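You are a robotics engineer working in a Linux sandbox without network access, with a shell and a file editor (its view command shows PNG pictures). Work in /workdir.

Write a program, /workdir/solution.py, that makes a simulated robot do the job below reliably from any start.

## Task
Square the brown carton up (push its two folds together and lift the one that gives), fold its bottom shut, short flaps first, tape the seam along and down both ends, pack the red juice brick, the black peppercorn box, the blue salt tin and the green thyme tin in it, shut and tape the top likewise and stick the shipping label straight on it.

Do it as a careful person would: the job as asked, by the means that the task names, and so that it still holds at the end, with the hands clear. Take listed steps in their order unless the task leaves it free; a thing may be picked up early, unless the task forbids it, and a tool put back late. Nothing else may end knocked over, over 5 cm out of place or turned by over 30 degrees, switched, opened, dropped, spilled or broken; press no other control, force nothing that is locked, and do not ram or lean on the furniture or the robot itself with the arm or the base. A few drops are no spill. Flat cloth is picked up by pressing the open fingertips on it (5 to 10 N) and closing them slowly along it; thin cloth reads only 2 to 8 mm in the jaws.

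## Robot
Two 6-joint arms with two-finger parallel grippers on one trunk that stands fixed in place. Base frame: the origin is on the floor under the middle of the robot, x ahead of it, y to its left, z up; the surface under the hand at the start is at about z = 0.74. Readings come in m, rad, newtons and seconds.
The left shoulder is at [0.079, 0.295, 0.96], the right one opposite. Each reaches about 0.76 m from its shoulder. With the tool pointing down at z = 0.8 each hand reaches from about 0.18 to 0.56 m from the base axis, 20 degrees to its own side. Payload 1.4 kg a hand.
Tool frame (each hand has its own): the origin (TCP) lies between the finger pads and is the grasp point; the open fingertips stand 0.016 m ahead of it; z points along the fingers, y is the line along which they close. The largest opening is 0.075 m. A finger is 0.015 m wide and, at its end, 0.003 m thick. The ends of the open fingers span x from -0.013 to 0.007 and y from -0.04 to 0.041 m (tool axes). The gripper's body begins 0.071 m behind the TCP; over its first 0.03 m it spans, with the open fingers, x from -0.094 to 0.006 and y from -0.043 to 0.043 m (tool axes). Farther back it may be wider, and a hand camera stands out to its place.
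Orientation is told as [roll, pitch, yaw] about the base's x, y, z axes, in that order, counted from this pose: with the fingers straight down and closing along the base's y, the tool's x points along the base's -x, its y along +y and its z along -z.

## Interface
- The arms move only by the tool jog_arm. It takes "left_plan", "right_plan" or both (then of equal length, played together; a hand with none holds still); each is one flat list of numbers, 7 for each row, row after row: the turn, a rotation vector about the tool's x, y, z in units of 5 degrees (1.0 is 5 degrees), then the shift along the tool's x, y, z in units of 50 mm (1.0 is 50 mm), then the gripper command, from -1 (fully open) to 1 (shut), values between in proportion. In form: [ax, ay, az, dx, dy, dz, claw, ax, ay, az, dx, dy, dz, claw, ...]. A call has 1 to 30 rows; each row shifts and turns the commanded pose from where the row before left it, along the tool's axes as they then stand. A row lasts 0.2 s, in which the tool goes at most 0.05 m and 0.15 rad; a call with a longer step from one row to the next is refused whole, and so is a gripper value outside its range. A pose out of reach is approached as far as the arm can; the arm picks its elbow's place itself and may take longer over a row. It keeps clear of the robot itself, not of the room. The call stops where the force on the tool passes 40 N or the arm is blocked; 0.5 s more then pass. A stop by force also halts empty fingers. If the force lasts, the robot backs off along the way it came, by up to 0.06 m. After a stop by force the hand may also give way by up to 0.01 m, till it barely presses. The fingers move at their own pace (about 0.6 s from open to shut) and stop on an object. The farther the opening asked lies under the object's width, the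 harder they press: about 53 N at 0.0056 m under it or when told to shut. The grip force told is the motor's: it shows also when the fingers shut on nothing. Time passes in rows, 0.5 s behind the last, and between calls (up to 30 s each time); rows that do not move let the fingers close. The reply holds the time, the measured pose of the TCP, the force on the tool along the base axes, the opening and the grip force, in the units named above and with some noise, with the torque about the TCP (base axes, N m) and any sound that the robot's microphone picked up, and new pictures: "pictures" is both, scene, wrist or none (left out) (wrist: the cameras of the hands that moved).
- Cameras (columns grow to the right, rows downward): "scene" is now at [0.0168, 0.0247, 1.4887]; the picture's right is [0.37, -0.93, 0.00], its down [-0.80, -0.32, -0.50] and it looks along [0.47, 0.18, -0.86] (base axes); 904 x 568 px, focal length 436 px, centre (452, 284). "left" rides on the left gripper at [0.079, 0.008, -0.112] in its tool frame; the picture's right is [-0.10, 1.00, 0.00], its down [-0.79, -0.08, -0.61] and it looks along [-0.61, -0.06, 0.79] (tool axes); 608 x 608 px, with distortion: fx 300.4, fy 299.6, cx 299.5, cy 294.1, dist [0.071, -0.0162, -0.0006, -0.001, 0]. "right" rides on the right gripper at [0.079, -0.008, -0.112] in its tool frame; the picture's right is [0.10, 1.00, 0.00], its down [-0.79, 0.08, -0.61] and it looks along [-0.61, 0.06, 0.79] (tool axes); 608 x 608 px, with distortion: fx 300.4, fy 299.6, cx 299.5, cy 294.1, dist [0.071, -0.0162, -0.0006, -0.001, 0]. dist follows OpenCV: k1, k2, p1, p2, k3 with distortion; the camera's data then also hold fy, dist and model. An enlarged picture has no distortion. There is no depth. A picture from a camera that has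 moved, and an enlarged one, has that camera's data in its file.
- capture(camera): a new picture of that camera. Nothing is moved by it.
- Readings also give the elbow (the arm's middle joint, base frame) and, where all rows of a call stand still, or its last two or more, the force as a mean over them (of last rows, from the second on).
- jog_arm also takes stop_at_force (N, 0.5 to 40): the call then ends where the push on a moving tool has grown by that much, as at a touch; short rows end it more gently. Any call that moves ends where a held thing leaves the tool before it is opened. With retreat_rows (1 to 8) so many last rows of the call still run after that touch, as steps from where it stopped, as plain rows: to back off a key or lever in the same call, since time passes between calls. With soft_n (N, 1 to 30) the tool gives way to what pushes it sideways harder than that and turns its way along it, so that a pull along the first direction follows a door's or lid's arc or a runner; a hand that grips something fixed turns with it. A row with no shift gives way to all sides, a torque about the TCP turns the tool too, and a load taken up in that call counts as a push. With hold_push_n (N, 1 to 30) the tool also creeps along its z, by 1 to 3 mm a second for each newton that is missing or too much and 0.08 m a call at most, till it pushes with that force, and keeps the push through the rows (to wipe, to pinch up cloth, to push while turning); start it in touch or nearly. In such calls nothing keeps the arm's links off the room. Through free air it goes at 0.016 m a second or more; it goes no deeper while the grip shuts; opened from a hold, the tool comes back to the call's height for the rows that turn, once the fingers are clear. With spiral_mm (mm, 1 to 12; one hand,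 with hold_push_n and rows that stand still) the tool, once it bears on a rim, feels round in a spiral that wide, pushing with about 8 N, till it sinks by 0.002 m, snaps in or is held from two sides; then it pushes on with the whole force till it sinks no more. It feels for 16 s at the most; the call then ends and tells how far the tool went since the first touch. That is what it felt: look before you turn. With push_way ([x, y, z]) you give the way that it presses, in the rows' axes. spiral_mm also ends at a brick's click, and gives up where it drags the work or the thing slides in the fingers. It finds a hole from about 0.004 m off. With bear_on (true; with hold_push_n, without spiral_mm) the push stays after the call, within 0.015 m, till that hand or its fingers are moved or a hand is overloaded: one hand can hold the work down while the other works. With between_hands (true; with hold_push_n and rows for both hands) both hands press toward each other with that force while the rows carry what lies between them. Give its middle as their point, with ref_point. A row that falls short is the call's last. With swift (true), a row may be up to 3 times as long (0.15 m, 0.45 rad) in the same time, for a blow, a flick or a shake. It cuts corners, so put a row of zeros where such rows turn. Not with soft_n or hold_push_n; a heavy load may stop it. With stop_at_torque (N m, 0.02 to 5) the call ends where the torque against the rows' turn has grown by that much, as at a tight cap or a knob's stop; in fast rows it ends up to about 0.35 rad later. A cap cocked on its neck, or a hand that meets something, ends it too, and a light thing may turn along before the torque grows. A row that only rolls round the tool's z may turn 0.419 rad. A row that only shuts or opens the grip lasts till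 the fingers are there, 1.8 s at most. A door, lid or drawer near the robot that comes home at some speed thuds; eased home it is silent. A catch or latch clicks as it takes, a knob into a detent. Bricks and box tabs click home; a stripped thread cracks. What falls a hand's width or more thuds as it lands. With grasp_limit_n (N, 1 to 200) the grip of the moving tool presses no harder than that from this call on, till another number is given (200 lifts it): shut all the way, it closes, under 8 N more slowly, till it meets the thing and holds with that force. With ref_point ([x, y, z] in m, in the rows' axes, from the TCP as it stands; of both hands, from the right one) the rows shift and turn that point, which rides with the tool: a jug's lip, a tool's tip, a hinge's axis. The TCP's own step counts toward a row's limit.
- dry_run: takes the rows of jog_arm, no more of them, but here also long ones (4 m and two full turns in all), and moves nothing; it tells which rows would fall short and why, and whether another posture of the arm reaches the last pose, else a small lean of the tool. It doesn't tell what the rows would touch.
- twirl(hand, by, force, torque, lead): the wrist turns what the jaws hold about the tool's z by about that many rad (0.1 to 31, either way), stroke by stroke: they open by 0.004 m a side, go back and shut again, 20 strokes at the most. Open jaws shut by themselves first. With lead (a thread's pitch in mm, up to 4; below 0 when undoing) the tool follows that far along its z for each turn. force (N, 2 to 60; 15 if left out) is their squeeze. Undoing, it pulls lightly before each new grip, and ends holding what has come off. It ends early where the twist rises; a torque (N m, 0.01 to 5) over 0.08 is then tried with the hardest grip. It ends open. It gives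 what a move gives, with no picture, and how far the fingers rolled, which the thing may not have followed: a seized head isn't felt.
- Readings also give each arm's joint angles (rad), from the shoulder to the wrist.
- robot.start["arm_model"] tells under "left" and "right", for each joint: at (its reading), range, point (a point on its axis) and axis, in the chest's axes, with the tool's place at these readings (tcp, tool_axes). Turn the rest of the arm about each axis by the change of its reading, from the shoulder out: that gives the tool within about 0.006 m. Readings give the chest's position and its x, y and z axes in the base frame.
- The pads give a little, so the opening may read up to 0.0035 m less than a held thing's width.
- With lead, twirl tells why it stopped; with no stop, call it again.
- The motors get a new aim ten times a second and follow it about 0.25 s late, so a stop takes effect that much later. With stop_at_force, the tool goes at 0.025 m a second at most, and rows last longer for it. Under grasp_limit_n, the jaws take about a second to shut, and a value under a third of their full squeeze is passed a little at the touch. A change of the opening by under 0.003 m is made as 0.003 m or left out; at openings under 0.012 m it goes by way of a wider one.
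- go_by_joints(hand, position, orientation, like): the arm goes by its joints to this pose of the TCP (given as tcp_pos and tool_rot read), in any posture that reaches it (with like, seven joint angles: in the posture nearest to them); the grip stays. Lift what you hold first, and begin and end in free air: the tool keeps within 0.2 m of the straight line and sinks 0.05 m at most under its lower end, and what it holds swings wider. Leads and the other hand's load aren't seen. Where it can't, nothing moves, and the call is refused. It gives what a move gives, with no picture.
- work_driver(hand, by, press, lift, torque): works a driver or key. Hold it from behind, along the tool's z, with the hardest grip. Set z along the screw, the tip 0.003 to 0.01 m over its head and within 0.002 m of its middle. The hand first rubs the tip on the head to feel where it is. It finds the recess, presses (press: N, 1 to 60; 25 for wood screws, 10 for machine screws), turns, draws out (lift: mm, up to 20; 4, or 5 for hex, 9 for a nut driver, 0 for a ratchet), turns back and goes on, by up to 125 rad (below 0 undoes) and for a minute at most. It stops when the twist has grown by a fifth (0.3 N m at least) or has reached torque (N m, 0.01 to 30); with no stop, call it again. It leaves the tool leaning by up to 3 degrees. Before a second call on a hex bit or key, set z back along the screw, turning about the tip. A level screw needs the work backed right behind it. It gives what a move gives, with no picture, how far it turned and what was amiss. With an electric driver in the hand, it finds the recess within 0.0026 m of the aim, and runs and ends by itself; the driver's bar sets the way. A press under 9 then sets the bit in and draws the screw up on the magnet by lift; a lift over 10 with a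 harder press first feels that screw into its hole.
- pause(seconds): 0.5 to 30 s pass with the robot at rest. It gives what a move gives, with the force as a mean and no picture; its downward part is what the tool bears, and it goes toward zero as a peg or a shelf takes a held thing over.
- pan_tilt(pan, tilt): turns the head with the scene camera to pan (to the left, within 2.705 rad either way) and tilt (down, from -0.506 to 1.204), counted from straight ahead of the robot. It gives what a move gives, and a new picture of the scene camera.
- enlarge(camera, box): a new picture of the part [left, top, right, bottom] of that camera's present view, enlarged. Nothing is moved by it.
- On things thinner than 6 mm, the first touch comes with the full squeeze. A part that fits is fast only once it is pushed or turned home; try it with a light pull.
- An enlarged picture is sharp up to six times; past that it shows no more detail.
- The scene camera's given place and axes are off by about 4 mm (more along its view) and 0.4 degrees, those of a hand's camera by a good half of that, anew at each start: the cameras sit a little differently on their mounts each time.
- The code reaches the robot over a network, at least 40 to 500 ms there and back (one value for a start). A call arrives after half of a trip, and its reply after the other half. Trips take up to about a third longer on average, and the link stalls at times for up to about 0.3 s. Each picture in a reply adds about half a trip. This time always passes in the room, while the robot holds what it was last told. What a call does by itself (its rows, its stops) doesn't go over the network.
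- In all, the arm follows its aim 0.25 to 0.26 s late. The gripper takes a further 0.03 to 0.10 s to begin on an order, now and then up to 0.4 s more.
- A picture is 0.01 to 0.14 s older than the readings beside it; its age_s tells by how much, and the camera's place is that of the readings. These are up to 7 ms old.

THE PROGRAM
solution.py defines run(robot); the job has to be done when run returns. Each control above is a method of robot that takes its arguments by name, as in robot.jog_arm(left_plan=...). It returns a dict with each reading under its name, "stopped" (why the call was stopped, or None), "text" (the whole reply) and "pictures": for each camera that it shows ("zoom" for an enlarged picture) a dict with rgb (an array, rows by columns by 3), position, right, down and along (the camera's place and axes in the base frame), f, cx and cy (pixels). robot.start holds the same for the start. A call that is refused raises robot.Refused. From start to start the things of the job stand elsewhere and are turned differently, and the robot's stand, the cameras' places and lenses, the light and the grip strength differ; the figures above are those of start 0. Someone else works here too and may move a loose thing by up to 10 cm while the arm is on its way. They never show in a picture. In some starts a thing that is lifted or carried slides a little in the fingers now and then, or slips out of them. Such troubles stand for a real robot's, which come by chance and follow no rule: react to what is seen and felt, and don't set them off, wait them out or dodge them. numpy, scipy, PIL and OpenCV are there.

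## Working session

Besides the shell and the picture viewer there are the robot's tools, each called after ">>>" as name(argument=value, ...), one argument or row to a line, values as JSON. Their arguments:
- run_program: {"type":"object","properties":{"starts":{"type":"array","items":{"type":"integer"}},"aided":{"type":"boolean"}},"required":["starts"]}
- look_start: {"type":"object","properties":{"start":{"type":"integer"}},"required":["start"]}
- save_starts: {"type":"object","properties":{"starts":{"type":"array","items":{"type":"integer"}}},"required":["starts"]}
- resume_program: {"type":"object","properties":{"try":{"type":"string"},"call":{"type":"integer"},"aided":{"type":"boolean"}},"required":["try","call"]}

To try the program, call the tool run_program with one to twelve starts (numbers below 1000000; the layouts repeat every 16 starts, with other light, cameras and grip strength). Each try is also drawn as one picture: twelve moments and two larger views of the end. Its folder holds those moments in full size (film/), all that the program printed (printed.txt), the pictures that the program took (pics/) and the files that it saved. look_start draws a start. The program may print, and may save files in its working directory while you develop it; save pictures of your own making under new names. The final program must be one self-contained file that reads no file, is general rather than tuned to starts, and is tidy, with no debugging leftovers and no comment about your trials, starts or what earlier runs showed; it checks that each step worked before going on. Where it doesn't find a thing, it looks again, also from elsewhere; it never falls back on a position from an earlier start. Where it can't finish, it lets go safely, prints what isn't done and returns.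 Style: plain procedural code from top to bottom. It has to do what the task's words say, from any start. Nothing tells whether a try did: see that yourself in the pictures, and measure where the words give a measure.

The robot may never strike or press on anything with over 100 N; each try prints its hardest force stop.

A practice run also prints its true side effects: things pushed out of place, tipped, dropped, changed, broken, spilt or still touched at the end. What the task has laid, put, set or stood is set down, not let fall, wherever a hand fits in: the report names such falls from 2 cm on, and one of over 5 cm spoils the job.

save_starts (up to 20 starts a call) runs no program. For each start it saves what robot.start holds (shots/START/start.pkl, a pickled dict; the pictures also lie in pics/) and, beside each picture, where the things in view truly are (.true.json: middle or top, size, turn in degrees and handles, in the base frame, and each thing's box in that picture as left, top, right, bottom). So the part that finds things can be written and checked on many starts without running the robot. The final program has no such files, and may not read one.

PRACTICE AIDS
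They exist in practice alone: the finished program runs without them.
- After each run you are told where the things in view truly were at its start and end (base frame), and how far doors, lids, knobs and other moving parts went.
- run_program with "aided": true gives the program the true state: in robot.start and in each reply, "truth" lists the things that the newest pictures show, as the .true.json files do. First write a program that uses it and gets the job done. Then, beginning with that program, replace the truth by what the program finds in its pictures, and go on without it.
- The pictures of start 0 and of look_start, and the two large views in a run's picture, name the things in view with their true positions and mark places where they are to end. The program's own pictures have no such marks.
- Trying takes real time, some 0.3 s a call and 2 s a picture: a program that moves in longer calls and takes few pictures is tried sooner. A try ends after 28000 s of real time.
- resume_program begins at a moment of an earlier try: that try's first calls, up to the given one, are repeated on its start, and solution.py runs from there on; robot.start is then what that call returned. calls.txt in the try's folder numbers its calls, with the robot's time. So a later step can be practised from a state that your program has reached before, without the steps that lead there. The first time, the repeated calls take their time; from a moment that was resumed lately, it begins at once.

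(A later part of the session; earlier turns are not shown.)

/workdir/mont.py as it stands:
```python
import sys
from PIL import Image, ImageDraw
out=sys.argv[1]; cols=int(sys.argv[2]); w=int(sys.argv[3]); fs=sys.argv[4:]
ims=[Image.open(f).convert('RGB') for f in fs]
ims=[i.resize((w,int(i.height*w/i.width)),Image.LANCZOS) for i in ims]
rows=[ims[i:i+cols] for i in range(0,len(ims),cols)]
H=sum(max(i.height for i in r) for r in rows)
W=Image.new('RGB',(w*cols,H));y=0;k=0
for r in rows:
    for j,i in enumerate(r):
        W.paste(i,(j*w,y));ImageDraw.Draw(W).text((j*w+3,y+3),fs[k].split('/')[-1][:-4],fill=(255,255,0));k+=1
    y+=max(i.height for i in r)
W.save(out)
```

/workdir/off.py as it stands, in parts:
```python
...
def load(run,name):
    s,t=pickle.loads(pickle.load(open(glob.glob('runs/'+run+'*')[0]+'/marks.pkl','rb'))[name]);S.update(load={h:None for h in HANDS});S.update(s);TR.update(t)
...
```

```bash
cd /workdir && cat job1.py && cat gun0.py
```

```text
# ---- the carton
def carton_boxes(): return panels(S['K'], S['skew'], S['flaps'])
def set_carton(K, skew, flaps):
    S.update(K=K, skew=skew, flaps=np.array(flaps, float)); S['things']['carton'] = carton_boxes()
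def stages(states):
    """The carton's boards, each with a frame for every one of these states."""
    return [(np.array([b[0] for b in same]), same[0][1]) for same in zip(*[panels(*state) for state in states])]
def resting(K, skew, flaps):
    """The carton's frame, moved up or down till its lowest corner is on the table."""
    return shifted(K, (TABLE - min(at(T, CORNERS * half)[:, 2].min() for T, half in panels(K, skew, flaps))) * Z)
def sheet():
    """The frame of the lying carton's front wall: x toward the top flaps, y toward the left fold."""
    K = S['K']; p = at(K, V(np.cos(S['skew']), -np.sin(S['skew']), 0) * WIDTH / 2)
    return frame(rz(heading(K[:3, 2])), V(p[0], p[1], TABLE))
def scene(point, half=None):
    """A picture from the head, turned to the point; with half, enlarged to that many metres round it."""
    pic = look('scene')
    if half is None: return pic
    u = pixel(pic, point); r = half * pic['M'][0, 0] / norm(point - pic['T'][:3, 3]); h, w = pic['hidden'].shape; r = V(r * w / h, r)
    u = np.clip(u, r, V(w, h) - r)
    return view('scene', call('enlarge', camera='scene', box=[int(a) for a in np.r_[u - r, u + r]])['pictures']['zoom'])
def measure(skew=3 * D, flaps=8 * D, place=0.02, turn=10 * D):
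    """Look at the carton where it rests, and fit its place, skew and flaps, each within about that much of what is expected."""
    K, was = S['K'], S['flaps']; pics = [scene(K[:3, 3], 0.2)]
    lying = abs(K[2, 1]) > 0.7
    def state(x):
        a, f = S['skew'] + x[3], was + x[4:].reshape(2, 4); T = frame(rz(x[2]) @ K[:3, :3], K[:3, 3] + V(x[0], x[1], 0))
        if lying: T[2, 3] = TABLE + BOARD + np.sin(a) * WIDTH / 2
        return T, a, f
    spread = np.r_[place, place, turn, skew, np.broadcast_to(flaps, (2, 4)).ravel()]
    fits = [fit_outline(pics, lambda x: panels(*state(x)), V(0, 0, 0, s * skew, *[0] * 8), spread, (48, 32, 16, 8, 5)) for s in (0, -1, 1)]
    x, share = max(fits, key=lambda f: f[1])[:2]
    set_carton(*state(x))
    report('measured %.2f' % share, pics[0])  # dev
    return share
def notch(angle, dip, toward, camera, x=0.0, width=0.032):
    """The pose in which the open fingertips straddle the lying carton's right fold when its walls stand at this angle."""
    dip = np.clip(angle + 22 * D, dip * D, 68 * D); T = tool(90 - dip / D, toward, camera, 0 * Z); a = max(angle, dip)
    fold = V(x, -LENGTH / 2 - WIDTH * np.cos(angle) - BOARD * np.sin(angle), BOARD + WIDTH * np.sin(angle) - BOARD * np.cos(angle))
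    deep = min(width * np.cos(dip) / np.sin(a), (fold[2] + 0.002) / np.sin(dip))
    return shifted(T, fold + deep * V(0, np.cos(a), -np.sin(a)) + np.sign(T[2, 1]) * T[:3, 1] * width / 2)
def lying(C, skew): return flat_frame(*C[:2, 3], heading(C[:3, 0]), skew)
def bend_walls(angle):
    """Push the two folds together, and press the walls on over to this angle, from which they spring back."""
    C = sheet(); A = C[:3, :3]; skew = S['skew']; turn = 100 * D; angles = np.linspace(min(skew, 90 * D), turn, int(max(turn - skew, 0) / (13 * D)) + 2); rest = angle - 44 * D
    lean = lambda a: max(3, a / D - 50); y = LENGTH / 2 + 0.004
    stops = ways(lambda t, x: [tool(lean(skew), t, -90, x, y + 0.011 + z * np.tan(lean(skew) * D), z) for z in (0.06, 0)] + [tool(lean(a), t, -90, x, y, 0.001) for a in angles] + [tool(lean(turn), t, -90, x, y + 0.1, 0.12)],
                 (-90, -75, -105, -60), (0, -0.015, -0.03))
    folds = ways(lambda *way: [shifted(notch(skew, *way), V(0, -0.045, 0.04))] + [notch(a, *way) for a in [skew, *angles, *np.linspace(turn + 6 * D, angle, 4), angle - 15 * D, angle - 30 * D, rest]],
                 (42, 48, 54, 60), (90, 80, 100, 70, 110), (90, -90))
    def plan(shift):
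        G = shifted(C, A @ shift); frames = np.array([C, C] + [G] * (len(angles) + 1))
        yield G, min([clearance(panels(lying(G, a), a)) for a in (skew, 60 * D, turn, angle)] + [inside(at(G, CORNERS * V(0.06, 0.105, 0)))]) / 0.015
        yield pick('left', frames, stops, 0.015, width=0, touch=['table', 'carton'], skip=['arm'], carton=stages([(lying(T, a), a) for T, a in zip(frames, [skew, skew, *angles, turn])]))
        yield pick('right', np.array([*frames] + [G] * 6), folds, 0.015, width=0.032, touch=['table'], skip=['carton', 'arm'])
    shifts = [V(x, y, 0) for x in (0, -0.03, -0.06, 0.03) for y in np.arange(-0.13, 0.02, 0.026)]
    shift, rating = search(lambda s: (r for _, r in plan(s)), shifts, norm(np.array(shifts)))
    G, (above, down, *stop, away), (near, first, *arc) = [p for p, _ in plan(shift)]; P('shift', shift)
    def squeeze(L, R, force, weight, speed=0.08):
        across = L[:3, 3] - R[:3, 3]; F = force * unit(across)
        play({'left': bear('left', L, -F * V(1, 1, 0) - weight * Z), 'right': bear('right', R, F)}, speed)
        loc(G, round(force, 1))  # dev
        return dot(tip('left') - tip('right') - across, unit(across))
    travel('left', above, 0); go('left', shifted(down, 0.009 * Z)); push('left', down, -4 * Z)
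    travel('right', near, 0.032); go('right', shifted(first, -0.03 * A[:, 1]), first, speed=0.06)
    squeeze(shifted(stop[0], -A @ shift), first, 4, 3, 0.03); loose, more = squeeze(stop[0], arc[0], 5, 3, 0.05), 0
    for L, R, a in zip(stop[1:], arc[1:], angles[1:]):
        while squeeze(L, R, min(13, 30 * norm(L[:3, 3] - R[:3, 3]) / np.sin(a)) + more, 3) - loose > 0.003 + 0.012 * np.sin(a):
            more += 2.5
            if more > 8: raise Failed('the walls do not give')
        more = max(0, more - 2.5)
    arc = arc[len(stop):]
    play({'left': bear('left', stop[-1], -2 * A[:, 1]), 'right': bear('right', arc[0], A @ V(0, 2.5, -12))}, 0.08)
    loc(G, 'down')  # dev
    go('left', shifted(stop[-1], A @ V(0, 0.02, 0.02)), away)
    loc(G, 'left off')  # dev
    for T, f in zip(arc[1:], (11, 10, 10, 4, 2, 0)):
        push('right', T, A @ V(0, 0.2, -1) * f)
        loc(G, np.round(at(inv(G), T[:3, 3]), 3))  # dev
    go('right', shifted(arc[-1], A @ V(0, -0.06, 0.05)))
    set_carton(lying(G, rest), rest, S['flaps'])
def pinch(half, side, slant, along, flip):
    """A pose in a flap's frame with the jaws on its corner, slanted from along the hinge toward the hinge."""
    z = V(-side * np.cos(slant * D), -np.sin(slant * D), 0)
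    return frame(axes(z, np.cross(z, Z) * flip), V(side * (half - 0.018 - along), FLAP / 2 - 0.018, 0) + 0.012 * z)
def upper_end(K): return int(K[2, 2] > 0)
def carton_path(K, goal):
    """The carton's frames on its way between two places, just clear of the table, and a rating of the room that it has."""
    shape = S['skew'], S['flaps']
    path = [K] + [shifted(resting(between(K, goal, t), *shape), 0.02 * Z) for t in np.linspace(0, 1, 7)] + [goal]
    return path, min([clearance(panels(T, *shape)) for T in path[2::2]] + [inside(at(goal, CORNERS * V(0.065, 0.04, 0.03)))]) / 0.02
def carry_ways(goal, end):
    """The best pinch of each hand on each flap of one end, for the carton's way to this frame."""
    K = S['K']; skew, flaps = S['skew'], S['flaps']; boards = panels(np.eye(4), skew, flaps); path, room = carton_path(K, goal)
    frames = np.array([K] + path + [goal]); moving = stages([(T, skew, flaps) for T in frames])
    for k in range(4 + 4 * end, 8 + 4 * end):
        F, half = boards[k]
        def way(*how):
            T = pinch(half[0], *how); back = shifted(T, -0.05 * T[:3, 2])
            return F @ np.array([back] + [T] * len(path) + [back])
        options = ways(way, (1, -1), (45, 60, 30, 75, 15, 90, 0, 105, -15), (0, 0.025, 0.05), (1, -1))
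        for hand in HANDS:
            poses, rating = pick(hand, frames, options, 0.012, width=0.03, skip=['arm'], carton=moving[:k] + moving[k + 1:])
            yield min(room, rating) - 0.1 * (flaps[end, k % 4] > -20 * D), hand, k, poses
def move_carton(goals, prices, end):
    """Pinch a flap of one end, and carry the carton to one of these frames."""
    goal, rating = search(lambda G: [max(w[0] for w in carry_ways(G, end))], goals, prices)
    rating, hand, k, (near, grip, *way, down, off) = max(carry_ways(goal, end), key=lambda w: w[0])
    P('move', hand, k, np.round(goal[:3, 3], 3), heading(goal[:3, 0]) / D, rating)  # dev
    travel(hand, near, 0.04); go(hand, grip, speed=0.06); servo(hand, grip); jaws(hand, 0)
    loc(np.eye(4), 'pinched')  # dev
    for T in way:
        go(hand, T)
        loc(np.eye(4), 'carry')  # dev
    go(hand, down, speed=0.05); servo(hand, down); jaws(hand, 0.03)
    loc(np.eye(4), 'down')  # dev
    go(hand, off, speed=0.06); set_carton(goal, S['skew'], S['flaps'])
    return hand
def standing(x, y, turn, end):
    """The frame of the carton standing with this end up."""
    return resting(frame(rz(turn) @ rx(np.pi * (1 - end)), V(x, y, 1)), S['skew'], S['flaps'])
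def hinge(K, i, way=1):
    """The frame at the middle of an upper flap's hinge: z up, and x inward, or outward for the other way."""
    T, half = panels(K, S['skew'])[i]
    return frame(rz(heading(-way * T[:3, 2])), T[:3, 3] + half[1] * Z)
def on_flap(angle, pitch, roll, camera, side, r, width):
    """The pose, in a hinge's frame, in which the outer finger's pad bears on the flap at this angle; the fingers lean inward by pitch, along the hinge by roll."""
    R = ry(-pitch * D) @ rx(roll * D) @ aim_axes(0, 0, camera * D)
    return frame(R, r * V(np.sin(angle), 0, np.cos(angle)) + BOARD / 2 * V(-np.cos(angle), 0, np.sin(angle)) + side * Y + np.sign(R[0, 1]) * R[:, 1] * width / 2)
def turned(flaps, end, angles):
    flaps = flaps.copy()
    for i, a in angles.items(): flaps[end, i] = a
    return flaps
def sweep(hand, K, i, states, width, r, pitches, rolls, sides, other=None, away=V(-0.04, 0, 0.07), sense=1):
    """The best way for this hand's outer pad to follow an upper flap through these states of the flaps, and its rating."""
    angles = [sense * f[upper_end(K), i] for f in states]
    def way(pitch, roll, side, camera):
        T = [on_flap(a, p, roll, camera, side, r, width) for a, p in zip(angles, np.linspace(*pitch, len(angles)))]
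        return [shifted(T[0], V(-0.03, 0, 0.015))] + T + [shifted(T[-1], away)]
    moving = stages([(K, S['skew'], f) for f in [states[0], *states, states[-1]]])
    return pick(hand, hinge(K, i, sense), ways(way, pitches, rolls, sides, (90, -90)), 0.008, width=width, touch=['carton'], tips=12, skip=['arm'] * (other is None), carton=moving,
                other=None if other is None else ik(OTHER[hand], other)[0])
def sides(K, flaps): return sorted(flaps, key=lambda i: -hinge(K, i)[1, 3])
def states(flaps, end, which, *rows): return [turned(flaps, end, dict(zip(which, np.array(row) * D))) for row in rows]
def follow(K, jobs, steps, hold=None, sense=1):
    """Let each hand lead its flap through these states; a job is the flap, the way, the jaws' opening and the force."""
    end = upper_end(K)
    for k, f in enumerate(steps):
        aims = {}
        for hand, (i, W, width, force) in jobs.items():
            H = hinge(K, i, sense); F = H[:3, :3] @ V(np.cos(f[end, i]), 0, -sense * np.sin(f[end, i])) * min(force, 1 + 2 * k)
            aims[hand] = bear(hand, W[k + 1], F, -np.sign(W[k + 1][:3, 1] @ H[:3, 0]) * Y * width / 2)
            if hold is not None: aims[OTHER[hand]] = bear(OTHER[hand], hold, -F * V(1, 1, 0) - 7 * Z)
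        play(aims, 0.07)
        loc(K, 'fold')  # dev
        if max(norm(felt(hand)) for hand in jobs) > 16: raise Failed('a flap is stuck')
def ends(K): return sorted((1, 3), key=lambda i: hinge(K, i)[0, 3])
ROLLS = (0, 15, -15, 30, -30, 45, -45)
def crease_ways(K, flaps):
    end = upper_end(K); near, far = ends(K); side = (2 * end - 1) * 0.09 * (np.pi / 2 - S['skew'])
    steps = [turned(flaps, end, {i: flaps[end, i] + t * (85 * D - flaps[end, i]) for i in (near, far)}) for t in np.linspace(0, 1, 6)]
    R, rating = sweep('right', K, far, steps, 0.03, 0.058, [(p, q) for p in (15, 0, -15, -30) for q in (15, 0)], ROLLS, [side]); yield R, rating, steps
    L, rating = sweep('left', K, near, steps, 0.03, 0.058, [(p, p) for p in (40, 50, 30)], ROLLS, [side], R[-3:-1]); yield L, rating, steps
def crease_short_flaps():
    """Push both short flaps in at once, which also holds the carton square."""
    K = S['K']; end = upper_end(K); near, far = ends(K); (R, _, steps), (L, _, _) = crease_ways(K, S['flaps'])
    travel('right', R[0], 0.03); travel('left', L[0], 0.03)
    follow(K, {'left': (near, L, 0.03, 5), 'right': (far, R, 0.03, 5)}, steps)
    play({'left': bear('left', L[[-3, -4, -1]]), 'right': bear('right', R[[-3, -4, -1]])}, 0.08)
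    set_carton(K, 87 * D, turned(steps[-1], end, {near: 48 * D, far: 48 * D}))
def locking_ways(K, flaps):
    end = upper_end(K); near, far = ends(K); long = sides(K, (0, 2))[0]; a, b = flaps[end, [near, far]] / D
    steps = states(flaps, end, (near, far), (a, b), (65, b + 3), (80, b + 10), (92, 68), (92, 82), (92, 92))
    way = np.sign(hinge(K, far)[:3, 1] @ hinge(K, long)[:3, 0])
    R, rating = sweep('right', K, far, steps, 0.075, 0.067, [(p, 0) for p in (0, -15)], -way * V(20, 25, 15, 10), [way * 0.025], away=0.1 * Z); yield R, rating, steps
    L, rating = sweep('left', K, near, steps, 0.03, 0.05, [(p, p) for p in (45, 55, 35)], ROLLS, way * V(0.012, 0.022), R[-3:-1]); yield L, rating, steps
    steps = [turned(steps[-1], end, {long: a}) for a in np.linspace(flaps[end, long], 75 * D, 7)]
    L, rating = sweep('left', K, long, steps, 0.035, 0.055, [(p, p) for p in (45, 55, 35, 20)], ROLLS, (0, 0.015, -0.015), R[-2]); yield L, rating, steps
def lock_short_flaps():
    """Hold both short flaps down with the right hand's open fingers, and fold a long flap over them."""
    K = S['K']; end = upper_end(K); near, far = ends(K); long = sides(K, (0, 2))[0]
    (R, _, short), (L, _, _), (M, _, first) = locking_ways(K, S['flaps'])
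    travel('right', R[0], 0.075); travel('left', L[0], 0.03); servo('right', shifted(R[1], hinge(K, far)[:3, :3] @ V(-0.008, 0, 0.008)))
    follow(K, {'left': (near, L, 0.03, 5), 'right': (far, R, 0.075, 3)}, short)
    push('right', R[-2], -7 * Z); go('left', L[-1]); set_carton(K, S['skew'], first[0])
    loc(K, 'held')  # dev
    call('capture', camera='right')  # dev
    travel('left', M[0], 0.035); follow(K, {'left': (long, M, 0.035, 5)}, first, R[-2])
    go('right', R[-1]); park('right'); H = hinge(K, long)[:3, :3]
    push('left', shifted(M[-2], H @ V(0.002, 0, -0.016)), -8 * Z)
    loc(K, 'over')  # dev
    go('left', M[-2], M[-3], M[-1])
    set_carton(K, S['skew'], turned(short[-1], end, {long: 40 * D, near: 86 * D, far: 86 * D}))
def shutting_ways(K, flaps):
    end = upper_end(K); left, right = sides(K, (0, 2))
    steps = [turned(flaps, end, {left: a}) for a in np.linspace(flaps[end, left], 90 * D, 4)]
    L, rating = sweep('left', K, left, steps, 0.02, 0.05, [(p, 10) for p in (25, 10)], (0, 12, -12, 24, -24), (0, -0.02, 0.02, -0.04, 0.04)); yield L, rating, steps
    steps = [turned(steps[-1], end, {right: a}) for a in np.linspace(flaps[end, right], 90 * D, 7)]
    R, rating = sweep('right', K, right, steps, 0.03, 0.052, [(p, p) for p in (45, 55, 35)], ROLLS, (0, 0.015, -0.015, 0.03, -0.03), L[-2]); yield R, rating, steps
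def shut_long_flaps():
    """Hold the carton by the long flap that is down, and fold the other."""
    K = S['K']; end = upper_end(K); left, right = sides(K, (0, 2)); (L, _, first), (R, _, second) = shutting_ways(K, S['flaps'])
    travel('left', L[0], 0.02); follow(K, {'left': (left, L, 0.02, 7)}, first); set_carton(K, S['skew'], second[0])
    travel('right', R[0], 0.03); follow(K, {'right': (right, R, 0.03, 6)}, second, L[-2])
    go('right', R[-3], R[-4], R[-1]); go('left', L[-3], L[-4], L[-1])
    set_carton(K, S['skew'], turned(second[-1], end, {left: 45 * D, right: 45 * D}))
def clasp(side, way, along):
    """A pose in the carton's frame with the open fingertips on a long wall; the fingers slant a little toward a heading in that wall."""
    z = V(np.cos(way * D), 0, np.sin(way * D)) * np.sin(14 * D) - side * np.cos(14 * D) * Y
    return frame(axes(z, side * Y), V(along, side * (WIDTH / 2 + BOARD + 0.001), 0.01))
def tipping_ways(x, y, turn):
    """The carton's way to this place, and on over its far end; and each hand's best clasp for that."""
    K = S['K']; ahead = np.sign(K[0, 0]); square = frame(rz(turn - heading(ahead * K[:3, 0])) @ K[:3, :3], V(x, y, K[2, 3]))
    path, room = carton_path(square, resting(square @ frame(ry(-ahead * 90 * D), 0 * Z), S['skew'], S['flaps'])); yield path[-1], room
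    for hand, side in zip(HANDS, np.sign(K[1, 1]) * V(1, -1)):
        def way(heading):
            T = clasp(side, heading, -0.03 * ahead); back = shifted(T, side * 0.03 * Y); W = [G @ T for G in path]
            return [frame(W[0][:3, :3], at(K, p[:3, 3])) for p in (back, T)] + W + [path[-1] @ back]
        yield pick(hand, np.eye(4), ways(way, range(0, 360, 10)), 0.012, width=0.04, skip=['arm', 'carton'])
def tip_over():
    """Take the carton between both hands by its long walls, and lay it on its far end."""
    places = list(itertools.product(np.arange(0.37, 0.52, 0.03), (0, 0.02, -0.02), V(0, 3, -3, 6, -6) * D))
    spot, rating = search(lambda p: (r for _, r in tipping_ways(*p)), places, [norm(V(x - 0.43, y)) + abs(t) / 2 for x, y, t in places])
    goal, L, R = [p for p, _ in tipping_ways(*spot)]; P('tip', spot, rating)
    def hold(k, force, speed=0.08):
        F = force * unit((L[k] - R[k])[:3, 3]); play({'left': bear('left', L[k], -F), 'right': bear('right', R[k], F)}, speed)
        loc(np.eye(4), k)  # dev
    travel('left', L[0], 0.04); travel('right', R[0], 0.04)
    for hand, W in zip(HANDS, (L, R)): servo(hand, between(W[0], W[1], 0.5))
    hold(1, 5, 0.03); hold(2, 6, 0.04); hold(2, 9)
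    if abs(norm(tip('left') - tip('right')) - WIDTH - 2 * BOARD) > 0.015: raise Failed('the carton is not between the hands')
    for k in range(3, len(L) - 1): hold(k, 9)
    hold(-2, 0, 0.03); play({'left': bear('left', L[-1]), 'right': bear('right', R[-1])}, 0.06)
    set_carton(goal, S['skew'], S['flaps'])
# ---- the tape gun
def gun_boxes(G): return [box(shifted(G, G[:3, :3] @ middle), *size) for middle, size in (((0.0345, 0.0075, 0), (0.11, 0.11, 0.058)), ((0.12, -0.03, 0), (0.07, 0.065, 0.058)), ((-0.09, -0.017, 0), (0.13, 0.024, 0.034)))]
def set_gun(G): S['gun'] = G; S['things']['gun'] = gun_boxes(G)
def gun_at(x, y, turn): return frame(rz(turn), V(x, y, TABLE + 0.029))
def gun_grip(taping):
    """The hand's pose in the gun's frame; for taping, the camera is on the roller's side."""
    z = V(np.sin(15 * D * taping), 0, -np.cos(15 * D * taping))
    return frame(axes(z, X if taping else -X), V(-0.05, -0.017, 0) + z * 0.018)
def take_gun(taping):
    S['grip'] = grip = gun_grip(taping); T = S['gun'] @ grip
    travel('right', shifted(T, 0.07 * Z), 0.06); go('right', T); servo('right', T); jaws('right', 0)
    if not 0.015 < opening('right') < 0.028: raise Failed('the gun is not in the hand')
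    del S['things']['gun']; carry('right', inv(grip), GUN_BALLS); S['load']['right'] = 3.8 * Z, at(inv(grip), 0.02, -0.005, 0)
    go('right', shifted(T, 0.08 * Z))
    gun('lifted')  # dev
def put_gun(G):
    T = G @ S['grip']; travel('right', shifted(T, 0.08 * Z), speed=0.15); go('right', shifted(T, 0.01 * Z)); servo('right', shifted(T, 0.004 * Z))
    S['load']['right'] = None; go('right', T, speed=0.05); jaws('right', 0.06); carry('right', None, None); set_gun(G); go('right', shifted(T, 0.08 * Z))
    gun('put')  # dev
def gun(tag):  # dev
    g=truth().get('red tape gun');G=pose('right')@inv(S['grip']);E=inv(G)
    P('   gun',tag,g and g['centre'],'off',(np.round(at(E,g['centre'])*1e3),g['yaw'],g['tilt']) if g else None,'| model',round(heading(G[:3,0])/D),round(np.arccos(G[2,2])/D),'beta',round(np.arcsin(G[2,1])/D),'roller',np.round(at(G,ROLLER),3),'F',np.round(felt('right',at(inv(S['grip']),ROLLER)),1),'o',opening('right'))
```

```bash
cd /workdir && cat tape1.py pack1.py label1.py && cat x16.py x17.py old/x12.py
```

```text
# ---- taping
END = LENGTH / 2 + BOARD
def seam(K):
    """The frame on the middle of the upper seam: x along it toward the robot, z up."""
    return frame(rz(heading(-np.sign(K[0, 0]) * K[:3, 0])), K[:3, 3] + (HEIGHT / 2 + BOARD) * Z)
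def gun_pose(p, tilt):
    """The hand's pose in the seam's frame, with the gun's roller at this place and its handle tilted forward."""
    R = ry(tilt * D) @ np.column_stack([-Z, -X, Y])
    return frame(R, p - R @ ROLLER) @ S['grip']
def roller(H): return at(inv(H) @ pose('right') @ inv(S['grip']), ROLLER)
def press_roller(H, p, tilt, force, hold):
    """Bring the roller to this place with this force, while the left hand holds the carton against it; gives the force still wanting."""
    F = H[:3, :3] @ force; point = at(inv(S['grip']), ROLLER); aims = {'right': bear('right', H @ gun_pose(p, tilt), F, point)}
    if hold is not None: aims['left'] = bear('left', hold, -0.8 * F * V(1, 1, 0) - 16 * Z)
    r = play(aims, 0.05)
    P('  roller', np.round(roller(H), 3), np.round(p, 3), round(tilt), np.round(force, 1), np.round(H[:3, :3].T @ felt('right', point), 1), 'L', np.round(at(inv(H), tip('left')), 3), re.findall('heard.*', r['text'])); show()  # dev
def wanting(H, error):
    """The force that moves the roller by this much."""
    J = H[:3, :3].T @ jacobian('right', joints('right'), at(inv(S['grip']), ROLLER))[:3]
    return np.linalg.solve(J / STIFF @ J.T, error)
def roll(H, into, step, goal, tilt, hold):
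    """Roll along a face of the carton in steps, keeping to the seam's line, till the roller has come as far as goal."""
    start = roller(H); way = unit(step); force = 6 * into + V(0.7, 0, 2) * way; free = 1 - np.abs(into)
    for _ in range(30):
        left = goal - dot(roller(H), way)
        if left < 0.003: return
        p = roller(H) * V(1, 0, 1) + way * min(left, norm(step)); press_roller(H, p, tilt(p), force, hold)
        if dot(roller(H) - start, into) > 0.02: raise Failed('the roller has run off the carton')
        force = 6 * into + free * np.clip(force + V(0.6, 0.4, 0.6) * wanting(H, free * (p - roller(H))), V(-3, -2, -5), V(3, 2, 5))
    raise Failed('the roller is stuck')
def hover(H, p, tilt, hold, near):
    """Bring the roller to this place through the air."""
    force = 0 * Z
    for _ in range(5):
        press_roller(H, p, tilt, force, hold)
        if (np.abs(p - roller(H)) < near).all(): return force
        force = force + 0.8 * wanting(H, p - roller(H))
    return force
def top_hold(hand, H, other, places):
    """The best way for this hand to press its open fingertips on the shut end, clear of the other arm in these poses."""
    options = ways(lambda x, y, lean, toward, camera: [tool(lean, toward, camera, x, y, z) for z in (0.04, 0)], places, (0, 0.02, -0.02), (15, 20, 8), range(90, 271, 30), (180, 0))
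    return pick(hand, H, options, 0.02, width=0.05, touch=['carton'], other=ik(OTHER[hand], np.array(other))[0])
def both_flaps(angle, x, lean, width):
    """The pose, in the seam's frame, in which the open fingertips bear on both long flaps at this angle."""
    return tool(lean, 180, 180, x, 0, (WIDTH - width) / 2 / np.tan(angle))
def hold_long_flaps(H):
    """Catch both long flaps with the left hand's open fingers, and press them shut."""
    K = S['K']; end = upper_end(K); first = np.clip(S['flaps'][end, [0, 2]].min(), 35 * D, 70 * D); T = H @ both_flaps(first, 0.07, 22, 0.075)
    travel('left', shifted(T, 0.035 * Z), 0.075); servo('left', shifted(T, 0.022 * Z))
    for a, width, force in ((first, 0.075, 2), ((first + 70 * D) / 2, 0.064, 6), (72 * D, 0.05, 10), (90 * D, 0.044, 16)):
        T = H @ both_flaps(a, 0.07, 22, width); push('left', T, -force * Z, widths={'left': width})
        loc(H, round(a / D))  # dev
    if at(inv(H), tip('left'))[2] > 0.008: raise Failed('the long flaps do not shut')
    set_carton(K, S['skew'], turned(S['flaps'], end, {i: 90 * D for i in range(4)}))
    return T
def lift_off(hand, T, away=0.06 * Z): push(hand, T, 0 * Z, 0.1); go(hand, shifted(T, away))
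def tape():
    """Roll the gun up the far wall, along the seam and down the near wall, and cut the tape."""
    H = seam(S['K']); A = H[:3, :3]; hold = hold_long_flaps(H); p = V(-END - 0.012, 0, -0.047); upright = lambda p: 3; S['heard'] = ''
    travel('right', H @ gun_pose(p - 0.035 * X, 3), speed=0.15); servo('right', H @ gun_pose(p - 0.012 * X, 3))
    press_roller(H, p, 3, 6 * X, hold); roll(H, X, 0.008 * Z, -0.014, upright, hold); far = roller(H)[0]; near = far + 2 * END + 0.022
    press_roller(H, roller(H), 3, 0.5 * X + 1.5 * Z, hold); hover(H, V(far, 0, 0.022), 3, hold, V(0.02, 0.02, 0.005))
    force = hover(H, V(far + 0.022, 0, 0.02), 3, hold, V(0.005, 0.006, 0.01)); press_roller(H, V(far + 0.022, 0, 0.011), 3, force * X - 6 * Z, hold)
    if roller(H)[2] < -0.003: raise Failed('the roller has missed the top')
    roll(H, -Z, 0.014 * X, far + 0.06, upright, hold); press_roller(H, roller(H), 3, -8 * Z, None); lift_off('left', hold, A @ V(0.02, 0, 0.06)); park('left')
    roll(H, -Z, 0.014 * X, near - 0.028, lambda p: np.interp(p[0], (-0.04, END - 0.02), (3, 52)), None); top = roller(H)[2]
    (above, hold), _ = top_hold('left', H, [H @ gun_pose(V(near, 0, z), t) for z, t in ((0.012, 52), (-0.055, 52), (-0.055, 30))], (-0.04, -0.02, -0.06))
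    travel('left', above, 0.05); go('left', hold); push('left', hold, -16 * Z)
    hover(H, V(near, 0, top), 52, hold, V(0.004, 0.01, 0.01)); hover(H, V(near, 0, top - 0.026), 52, hold, V(0.008, 0.005, 0.005))
    press_roller(H, V(near - 0.004, 0, top - 0.026), 52, -6 * X, hold); roll(H, -X, -0.009 * Z, 0.063 - top, lambda p: 52, hold); p = roller(H)
    P(S['heard'])  # dev
    whole = 'snap' not in S['heard'] and S['heard'].count('rip') >= 8; S['heard'] = ''
    for tilt in (44, 36, 29, 22):
        press_roller(H, p, tilt, -4 * X, hold)
        if 'snap' in S['heard']: break
    press_roller(H, p + 0.03 * X, tilt, 0 * X, hold); go('right', H @ gun_pose(p + V(0.03, 0, 0.1), tilt)); lift_off('left', hold)
    return whole
def peek(hand, point, way, d=0.22):  # dev
    Q = S['rng'].uniform(LOW + V(0.9, 0.9, 0.6, 0.1, 0.1, 0.1), HIGH - V(0.9, 0.3, 0.3, 0.1, 0.1, 0.1), (300000, 6))
    T = fk(hand, Q) @ S['mount'][hand]; v = point - T[:, :3, 3]; r = norm(v); v = unit(v)
    ok = (abs(r - d) < 0.06) & (dot(v, T[:, :3, 2]) > np.cos(25 * D)) & (dot(v, T[:, :3, 1]) < 0.1); Q, v = Q[ok], v[ok]
    ok = gap(hand, Q) > 0.04; Q, v = Q[ok], v[ok]
    travel(hand, Q[dot(v, unit(way)).argmax()]); zoom(hand, point, 150)
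# ---- packing
FLOOR = TABLE + 2 * BOARD + 0.001
SLOTS = {'red juice brick': (-0.05, 0.034), 'black peppercorn box': (-0.05, -0.034), 'blue salt tin': (0.035, 0.034), 'green thyme tin': (0.035, -0.034)}
def bending_ways(K, flaps, i, angle):
    boards = panels(K, S['skew'], flaps); F, half = boards.pop(8 + (i + 2) % 4); sense = np.sign(angle)
    steps = [turned(flaps, 1, {i: a}) for a in np.linspace(flaps[1, i], angle * D, 9)]
    def way(*how):
        T = pinch(half[0], *how)
        return [shifted(T, -0.05 * T[:3, 2]), T]
    R, rating = pick('right', F, ways(way, (1, -1), (120, 105, 135), half[0] - V(0.012, 0.027), (1, -1)), 0.012, width=0.03, skip=['arm'], carton=boards); yield R, rating, steps
    pitches = [(p, q) for p in (55, 45) for q in (40, 50)] if sense > 0 else [(p, q) for p in (0, -10, -20, -30) for q in (-20, -30)]
    L, rating = sweep('left', K, i, steps, 0.02, 0.058, pitches, ROLLS, (0, -0.02, 0.02), R, V(-0.04, 0, 0.13) if i % 2 else V(0, 0, 0.09), sense); yield L, rating, steps
def bend_flap(i, angle):
    """Hold the carton by the opposite top flap, and bend this one to this angle, from which it springs back."""
    K = S['K']; ((above, hold), _, steps), (L, _, _) = bending_ways(K, S['flaps'], i, angle)
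    travel('right', above, 0.03); go('right', hold, speed=0.06); servo('right', hold); jaws('right', 0)
    travel('left', L[0], 0.02); follow(K, {'left': (i, L, 0.02, 5 if i % 2 else 7)}, steps, hold, np.sign(angle))
    go('left', L[-3], L[-4], L[-5], L[-1]); push('right', hold, 0 * Z); jaws('right', 0.03); go('right', above)
    set_carton(K, S['skew'], turned(steps[-1], 1, {i: min(angle, 0) / 2 * D}))
def item_grip(half, lean, turn):
    """The hand's pose in an item's frame: the jaws close along its y, on its upper part."""
    return frame(rz(turn * D), 0 * Z) @ tool(lean, 0, 180, (half[0] - half[1]) * 0.5, 0, half[2] - 0.02)
def item_balls(half): return np.column_stack([np.vstack([CORNERS, CORNERS[::2] * V(1, 0, 1), CORNERS[::2] * V(0, 1, 1)]) * (half - 0.006), np.full(16, 0.006)])
def packing_ways(name, lean):
    """The best way to take this item with the fingers leaning so far, and to set it into the carton."""
    G, half = S['things'][name][0]; width = min(2 * half[1] + 0.022, 0.075); K = S['K']; grip = item_grip(half, lean, 0)
    turns = range(0, 360, 20) if abs(half[0] - half[1]) < 0.001 else (0, 180)
    yield pick('left', G, ways(lambda t: [shifted(item_grip(half, lean, t), z * Z) for z in (0.07, 0)], turns), 0.008, width=width, skip=[name])
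    def way(tilt, pitch, turn, du):
        T = frame(rx(tilt * D) @ ry(pitch * D) @ rz(turn * D), V(*SLOTS[name], FLOOR - TABLE + half[2] + 0.015) + du * X) @ grip; entry = tool(15, 0, 180, -0.06, 0, 0.215)
        over = shifted(T, V(0, -T[1, 2] * 0.03, 0.04))
        return [entry, tool(15, 0, 180, -0.02, 0, 0.16), between(tool(15, 0, 180, -0.02, 0, 0.16), over, 0.6), over, T]
    carry('left', inv(grip), item_balls(half))
    best = pick('left', place(*K[:2, 3], heading(np.sign(K[0, 0]) * K[:3, 0])), ways(way, np.sign(SLOTS[name][1]) * V(12, 17, 22), (0, 6, -6, 12), (0, 10, -10), (0, 0.006, -0.006)), 0.01, width=2 * half[1] + 0.008, skip=[name])
    carry('left', None, None); yield best
def pack(name):
    """Take an item gently with the left hand, and set it down in its corner of the carton."""
    lean, rating = search(lambda a: (r for _, r in packing_ways(name, a)), (0, 8, 15, 22), (0, 0.01, 0.02, 0.03))
    (above, grip), way = [p for p, _ in packing_ways(name, lean)]; G, half = S['things'][name][0]; held = inv(item_grip(half, lean, 0))
    travel('left', above, min(2 * half[1] + 0.022, 0.075)); servo('left', shifted(grip, 0.03 * Z)); go('left', grip, speed=0.06); servo('left', grip)
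    jaws('left', 0, grasp_limit_n=10)
    if abs(opening('left') - 2 * half[1]) > 0.008: raise Failed('the %s is not in the hand' % name)
    del S['things'][name]; carry('left', held, item_balls(half)); S['load']['left'] = Z, 0 * Z
    go('left', above); travel('left', way[0], speed=0.15); go('left', way[1]); servo('left', way[1], 1); go('left', *way[2:4], speed=0.08); servo('left', way[3])
    go('left', shifted(way[4], -0.008 * Z), speed=0.05); S['load']['left'] = None
    loc(np.eye(4), name)  # dev
    jaws('left', 2 * half[1] + 0.01, grasp_limit_n=200); carry('left', None, None); T = way[4] @ held
    S['things'][name] = [box(frame(rz(heading(T[:3, 0])), V(*T[:2, 3], FLOOR + half[2])), *2 * half)]
    go('left', *way[::-1])
    P('   item', TR[name], np.round(S['things'][name][0][0][:3, 3], 3))  # dev
# ---- the label
LABEL = V(0.114, 0.076)
def label_grip(lean, camera, x=0.0, z=0.0):
    """A pose in the label's frame with the jaws on its near end."""
    return tool(lean, 0, camera, 0.016 - LABEL[0] / 2 + x, 0, z)
def label_spot(K):
    """The frame that the label is to have on the front top flap."""
    return frame(rz(heading(np.sign(K[0, 0]) * K[:3, 0])), at(K, 0, -0.032, HEIGHT / 2 + BOARD))
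def label_ways(K):
    free = LABEL[0] - 0.016
    for camera in (90, -90):
        take = pick('left', S['label'], ways(lambda lean: [label_grip(lean, camera, *p) for p in ((-0.045, 0), (0, 0), (-0.005, 0.03), (-0.03, 0.09))], (70, 65, 60)), 0.01, width=0.03, touch=['feeder'])
        lay = pick('left', label_spot(K), ways(lambda lean: [label_grip(lean, camera, free - np.sqrt(free ** 2 - min(z, 0.05) ** 2), z) for z in (0.075, 0.05, 0.035, 0.02, 0.006)] + [label_grip(lean, camera, -0.04, 0.015)], (62, 56, 50)), 0.006, width=0, touch=['carton'])
        yield min(take[1], lay[1]), take[0], lay[0]
def stick_label():
    K = S['K']; T = label_spot(K); rating, (near, grip, *lift), (above, *lay, off) = max(label_ways(K), key=lambda w: w[0])
    travel('left', near, 0.03); servo('left', near); go('left', grip, speed=0.05); servo('left', grip); jaws('left', 0); lab('shut')
    go('left', *lift, speed=0.06); lab('lifted'); carry('left', np.eye(4), np.array([(x, 0, z, 0.03) for x in (-0.015, 0.015) for z in (0.04, 0.07)]))
    travel('left', above, speed=0.15); carry('left', None, None); servo('left', above); lab('above'); scene(T[:3, 3], 0.15); look('left')
    for G in lay: go('left', G, speed=0.04); lab('lay')
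    servo('left', lay[-1]); lab('laid'); scene(T[:3, 3], 0.15); look('left'); S['lay'] = lay[-1], off; mark('laid')
def press_label():
    K = S['K']; T = label_spot(K); lay, off = S['lay']
    options = ways(lambda lean, toward, camera: [tool(lean, toward, camera, 0.035, 0, z) for z in (0.04, 0)], (15, 8), range(0, 360, 30), range(0, 360, 30))
    (above, hold), rating = pick('right', T, options, 0.015, width=0.03, touch=['carton'])
    travel('right', above, 0.03); servo('right', shifted(hold, 0.012 * Z)); push('right', hold, -6 * Z); lab('held')
    play({'left': bear('left', shifted(lay, 0.004 * Z))}, widths={'left': 0.014}); lab('open'); look('left'); go('left', off, speed=0.04); lab('off'); look('left')
    park('left'); lift_off('right', hold); park('right'); lab('free'); scene(T[:3, 3], 0.15); mark('loose')
def lab(tag):  # dev
    T = label_spot(S['K']); t = truth().get('shipping label')
    P('   label', tag, t and (np.round(at(inv(T), t['centre']), 3), round(t['yaw'] + 90 - heading(T[:3, 0]) / D), t['tilt'], t['foot_top_z']), 'tip', np.round(at(inv(T), tip('left')), 3), np.round(felt('left'), 1), opening('left'))
def run(robot):
    st=prepare(robot);T=lambda *a:V([0.1]*4,a)*D
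    if st=='packed':
        for n in SLOTS: del S['things'][n]
        set_carton(S['K'],S['skew'],turned(S['flaps'],1,{0:0,2:0}))
        bend_flap(sides(S["K"],(0,2))[0],-85);park('left');park('right');measure(1*D,T(8,5,8,2));mark('wide');st='wide'
    if st=='wide':
        bend_flap(ends(S["K"])[0],55);park('left');park('right');measure(1*D,T(5,2,5,2));mark('unspread');st='unspread'
    if st=='unspread':
        crease_short_flaps();park('left');park('right');measure(1*D,T(3,12,3,12));mark('creased2');st='creased2'
    if st=='creased2':
        lock_short_flaps();park('left');f=np.full(4,1.);f[sides(S['K'],(0,2))[0]]=10;measure(1*D,T(*f));mark('locked2');st='locked2'
    if st=='locked2':
        shut_long_flaps();park('left');park('right');measure(1*D,T(8,1,8,1));mark('shut2');st='shut2'
    if st=='shut2':
        take_gun(1);P('whole',tape());park('left');put_gun(gun_at(0.535,-0.269,72*D));park('right');measure(1*D,1*D);mark('taped2')
def run(robot):
    st=prepare(robot)
    if st=='taped2':
        t=TR['shipping label'];S['label']=frame(rz((t['yaw']+90)*D),t['centre']);S['things']['feeder']=S['things'].pop('label feeder');del S['things']['label']
        stick_label();st='laid'
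    if st=='laid':
        press_label()
def run(robot):
    st=prepare(robot)
    if st=='taped':
        tip_over();park('left');park('right');measure(1*D,8*D);mark('tipped');st='tipped'
    if st=='tipped':
        c=list(itertools.product((0.43,0.46),(0,0.02,-0.02),(163,155,-17,-25)))
        park(move_carton([standing(x,y,t*D,1) for x,y,t in c],[abs(x-0.43)+abs(y)+0.003*((163-t)%180) for x,y,t in c],1));measure(1*D,8*D);mark('upright')
```

```bash
cd /workdir && cat job1_old.py | sed -n 1,140p | grep -n "def " ; sed -n '/^def open_carton/,/^def bend_walls/p' job1_old.py; sed -n '/^def slide_flat/,/^def [a-r]/p' job1_old.py | head -40; grep -n "GUN_BALLS\|^def carry\|^def flat_frame\|^ROLLER" -A2 see1.py | head -30; cat dev.py | head -60
```

```text
2:def carton_boxes(): return panels(S['K'], S['skew'], S['flaps'])
3:def set_carton(K, skew, flaps):
5:def resting(K, skew, flaps):
8:def sheet():
12:def scene(point, half=None):
19:def measure(skew=3 * D, flaps=8 * D, place=0.02, turn=10 * D):
23:    def state(x):
33:def slide_flat(goal):
36:    def grip(hand_turn, y, z): return frame(aim_axes(0, 0, hand_turn * D), V(0, y, z))
43:def notch(C, angle, dip, toward, camera, x=0.0, width=0.025):
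49:def open_carton():
70:    def wedge(w): push('left', shifted(pin, -RL @ low * w / 2), -16 * Z, point=low * w / 2, widths={'left': w})
73:    def mk(d, t, c):
87:def up_from(T): return shifted(T, 0.015 * Z - 0.09 * T[:3, 2] * V(1, 1, 0.6))
88:def bend_walls(angle, shift):
92:    def mk(l, t, c):
def open_carton():
    """Raise the back flap, pin the front flap under it, and lift the right fold."""
    C = sheet(); A = C[:3, :3]; yaw = heading(A[:, 0]); spot = lambda R, *p: frame(R, at(C, *p))
    mk = lambda l, t: [spot(aim_axes(l * D, yaw + t * D, yaw + (t + 90) * D), *p) for p in ((-0.155, -0.13, 0.04), (-0.155, -0.13, 0), (-0.1, -0.13, 0.06), (-0.06, -0.07, 0.004))]
    RL = mk(*choose('left', mk, (48, 44), (0, -10, -20), width=0, touch=['table'], skip=['arm', 'carton'], cost=lambda l, t: -(l + t / 2) * 1e-4))[0][:3, :3]
    mk = lambda l, t, c: [spot(aim_axes(l * D, yaw + t * D, yaw + (t + c) * D), -0.012, -0.165, z) for z in (0.05, 0.011)]
    up, down = mk(*choose('right', mk, (15, 30), range(60, 121, 30), range(0, 360, 30), width=0, touch=['table', 'carton'], force=-14 * Z - 3 * A[:, 0], other=bear('left', [spot(RL, -0.09, -0.13, 0.065), spot(RL, -0.06, -0.07, 0.01)], 6 * A[:, 0]), cost=lambda l, t, c: l * 1e-4, enough=0.025))
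    travel('right', up, 0); go('right', shifted(down, -0.008 * Z)); push('right', down, -12 * Z)
    travel('left', spot(RL, -0.145, -0.13, 0.04), 0)
    go('left', spot(RL, -0.145, -0.13, -0.004), speed=0.05); loc(C, 'table')
    go('left', spot(RL, -0.135, -0.13, -0.001), spot(RL, -0.118, -0.13, -0.001), speed=0.025); anchor = tip('right')
    play({'left': bear('left', frame(RL, tip('left')), 4 * A[:, 0]), 'right': bear('right', down, -14 * Z - 3 * A[:, 0])}, 0.06); e = at(inv(C), tip('left')) - (tip('right') - anchor) @ A
    loc(C, 'edge')  # dev
    moved = lambda: (tip('right') - anchor) * V(1, 1, 0)
    for a in V(10, 20, 30, 42, 55) * D:
        servo('left', shifted(spot(RL, e[0] + FLAP * (1 - np.cos(a)) + 0.003, -0.13, e[2] + FLAP * np.sin(a) + 0.003), moved()), limit=9)
        loc(C, 'flap')  # dev
    for p in ((-0.098, -0.1, 0.036), (-0.08, -0.07, 0.016), (-0.064, -0.07, 0.003)): servo('left', shifted(spot(RL, *p), moved()), limit=7)
    pin = frame(RL, tip('left')); push('left', pin, -8 * Z); push('left', pin, -16 * Z); C = shifted(C, moved()); go('right', shifted(pose('right'), 0.05 * Z))
    loc(C, 'pinned')  # dev
    low = -np.sign(RL[2, 1]) * Y
    def wedge(w): push('left', shifted(pin, -RL @ low * w / 2), -16 * Z, point=low * w / 2, widths={'left': w})
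    for w in (0.02, 0.04, 0.06): wedge(w)
    loc(C, 'wedged')  # dev
    def mk(d, t, c):
        arc = [notch(C, a * D, d, t, c, -0.02) for a in (10, 20, 30, 40, 50)]
        return [shifted(arc[0], A @ V(0, -0.03, 0.06)), shifted(arc[0], A @ V(0, -0.03, 0.003))] + arc
    up, down, *arc = mk(*choose('right', mk, (42, 48, 54, 60), range(70, 111, 10), (90, -90), width=0.025, touch=['table'], skip=['carton'], cost=lambda d, t, c: (abs(t - 90) + d) * 1e-4, enough=0.015))
    travel('right', up, 0.025); go('right', down, arc[0], speed=0.05)
    loc(C, 'under')  # dev
    for T in arc[1:]:
        push('right', T, A @ V(0, 5, 4))
        loc(C, 'lift')  # dev
    wedge(0)
    go('right', arc[-2], arc[-3], shifted(arc[-3], A @ V(0, -0.045, 0)), shifted(arc[-3], A @ V(0, -0.06, 0.05)))
    push('left', pin, 0 * Z); go('left', up_from(pin))
    flaps = np.zeros((2, 4)); flaps[0, 2] = -30 * D
    set_carton(flat_frame(*at(C, 0.012, 0.005, 0)[:2], yaw, 20 * D), 20 * D, flaps)
def up_from(T): return shifted(T, 0.015 * Z - 0.09 * T[:3, 2] * V(1, 1, 0.6))
def bend_walls(angle, shift):
def slide_flat(goal):
    """Drag the flat carton under the open fingertips till its front wall has this frame."""
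    C = sheet(); turn = wrap(heading(goal[:3, 0]) - heading(C[:3, 0]))
    def grip(hand_turn, y, z): return frame(aim_axes(0, 0, hand_turn * D), V(0, y, z))
    mk = lambda c, y: [T @ grip(c, y, z) for T, z in ((C, 0.05), (C, 0.01), (between(C, goal, 0.5), 0.01), (goal, 0.01), (goal, 0.05))]
    up, down, *way, off = mk(*choose('right', mk, range(0, 360, 30), (-0.075, -0.11, -0.14), width=0.07, touch=['table', 'carton'], cost=lambda c, y: -y * 0.01))
    travel('right', up, 0.07); go('right', shifted(down, -0.008 * Z)); push('right', down, -7 * Z)
    push('right', [between(down, way[-1], t) for t in np.linspace(0, 1, 9)[1:]], -7 * Z + 3 * unit(way[-1][:3, 3] - down[:3, 3] + 1e-6))
    push('right', way[-1], -3 * Z); go('right', off)
    set_carton(goal @ inv(C) @ S['K'], S['skew'], S['flaps'])
def notch(C, angle, dip, toward, camera, x=0.0, width=0.025):
89:def flat_frame(x, y, turn, skew=2 * D):
90-    """The frame of the carton lying on its front wall, from that wall's middle and the heading of its top."""
91-    R = np.column_stack([level(turn + np.pi / 2), Z, level(turn)])
--
131:GUN_BALLS = np.array([(0.0345 + 0.027 * np.cos(a), 0.0075 + 0.027 * np.sin(a), 0, 0.035) for a in np.arange(6) * 60 * D] + [(0.1415, -0.0505, z, 0.013) for z in (-0.018, 0, 0.018)]
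132-                     + [(0.128, -0.028, z, 0.007) for z in (-0.02, 0, 0.02)] + [(0.1, -0.025, -0.022, 0.012)] + [(x, -0.017, 0, 0.018) for x in (-0.14, -0.11, -0.08, -0.05)])
133:ROLLER = V(0.1415, -0.0505, 0)
134:def carry(hand, T, b): S['held'][hand] = None if b is None else np.column_stack([at(T, b[:, :3]), b[:, 3]])
135-def prepare(robot):
136-    begin(robot); truth(); st = restore()
def loc(C,tag):
    show(tag);P('      ',*['%s %s %s'%(h[0],np.round(at(inv(C),tip(h)),3),np.round(C[:3,:3].T@felt(h),1)) for h in HANDS])
def report(tag,pic=None):
    T,h=S['things']['carton'][0]
    P('  ==',tag,'front wall',np.round(T[:3,3],3),'K',np.round(S['K'][:3,3],3),'long axis %.1f skew %.1f'%(heading(S['K'][:3,0])/D,S['skew']/D),np.round(S['flaps']/D).astype(int).tolist());show()
    if pic is not None:
        im=np.ascontiguousarray(pic['rgb'].astype(np.uint8)[:,:,::-1]);im[pic['hidden']>0,0]=140
        for u in outline(pic,carton_boxes())[3]: cv2.circle(im,tuple(int(a) for a in u),1,(255,255,0),-1)
        cv2.imwrite('fit_%03d.png'%S['n'],im)
def true_K():
    c=TR['brown carton'];a=c['yaw']*D;mid=V(*c['centre'])+level(a+np.pi/2)*0.07675
    set_carton(frame(rz(a+np.pi)@rx(np.pi),V(mid[0],mid[1],S['K'][2,3])),S['skew'],S['flaps'])
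```

```bash
cd /workdir && ls runs/007_start0/pics && python mont.py v/a.png 3 640 runs/007_start{1,2,5,7}/pics/00{2,3,4}_scene.png && python - <<'E'
import json
for k in (2,3,4):
    print(json.load(open(f'runs/007_start1/pics/00{k}_scene.json')))
E
grep -n "pan_tilt" runs/007_start1/calls.txt | cut -c1-150
```

```text
000_left.json
000_left.png
000_right.json
000_right.png
000_scene.json
000_scene.png
001_left.json
001_left.png
001_right.json
001_right.png
002_scene.json
002_scene.png
003_scene.json
003_scene.png
004_scene.json
004_scene.png
{'position': [0.0167, -0.0385, 1.4954], 'right': [-0.5232, -0.8522, 0.0], 'down': [-0.6925, 0.4251, -0.5828], 'along': [0.4967, -0.3049, -0.8126], 'f': 367.3, 'cx': 452.0, 'cy': 284.0, 'age_s': 0.038}
{'position': [0.0275, -0.0001, 1.4954], 'right': [-0.0011, -1.0, 0.0], 'down': [-0.8126, 0.0009, -0.5828], 'along': [0.5828, -0.0006, -0.8126], 'f': 367.3, 'cx': 452.0, 'cy': 284.0, 'age_s': 0.026}
{'position': [0.0218, 0.0285, 1.4954], 'right': [0.3886, -0.9214, 0.0], 'down': [-0.7487, -0.3157, -0.5828], 'along': [0.537, 0.2265, -0.8126], 'f': 367.3, 'cx': 452.0, 'cy': 284.0, 'age_s': 0.024}
2:2 4.9 s pan_tilt
3:3 6.4 s pan_tilt
4:4 7.8 s pan_tilt
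```

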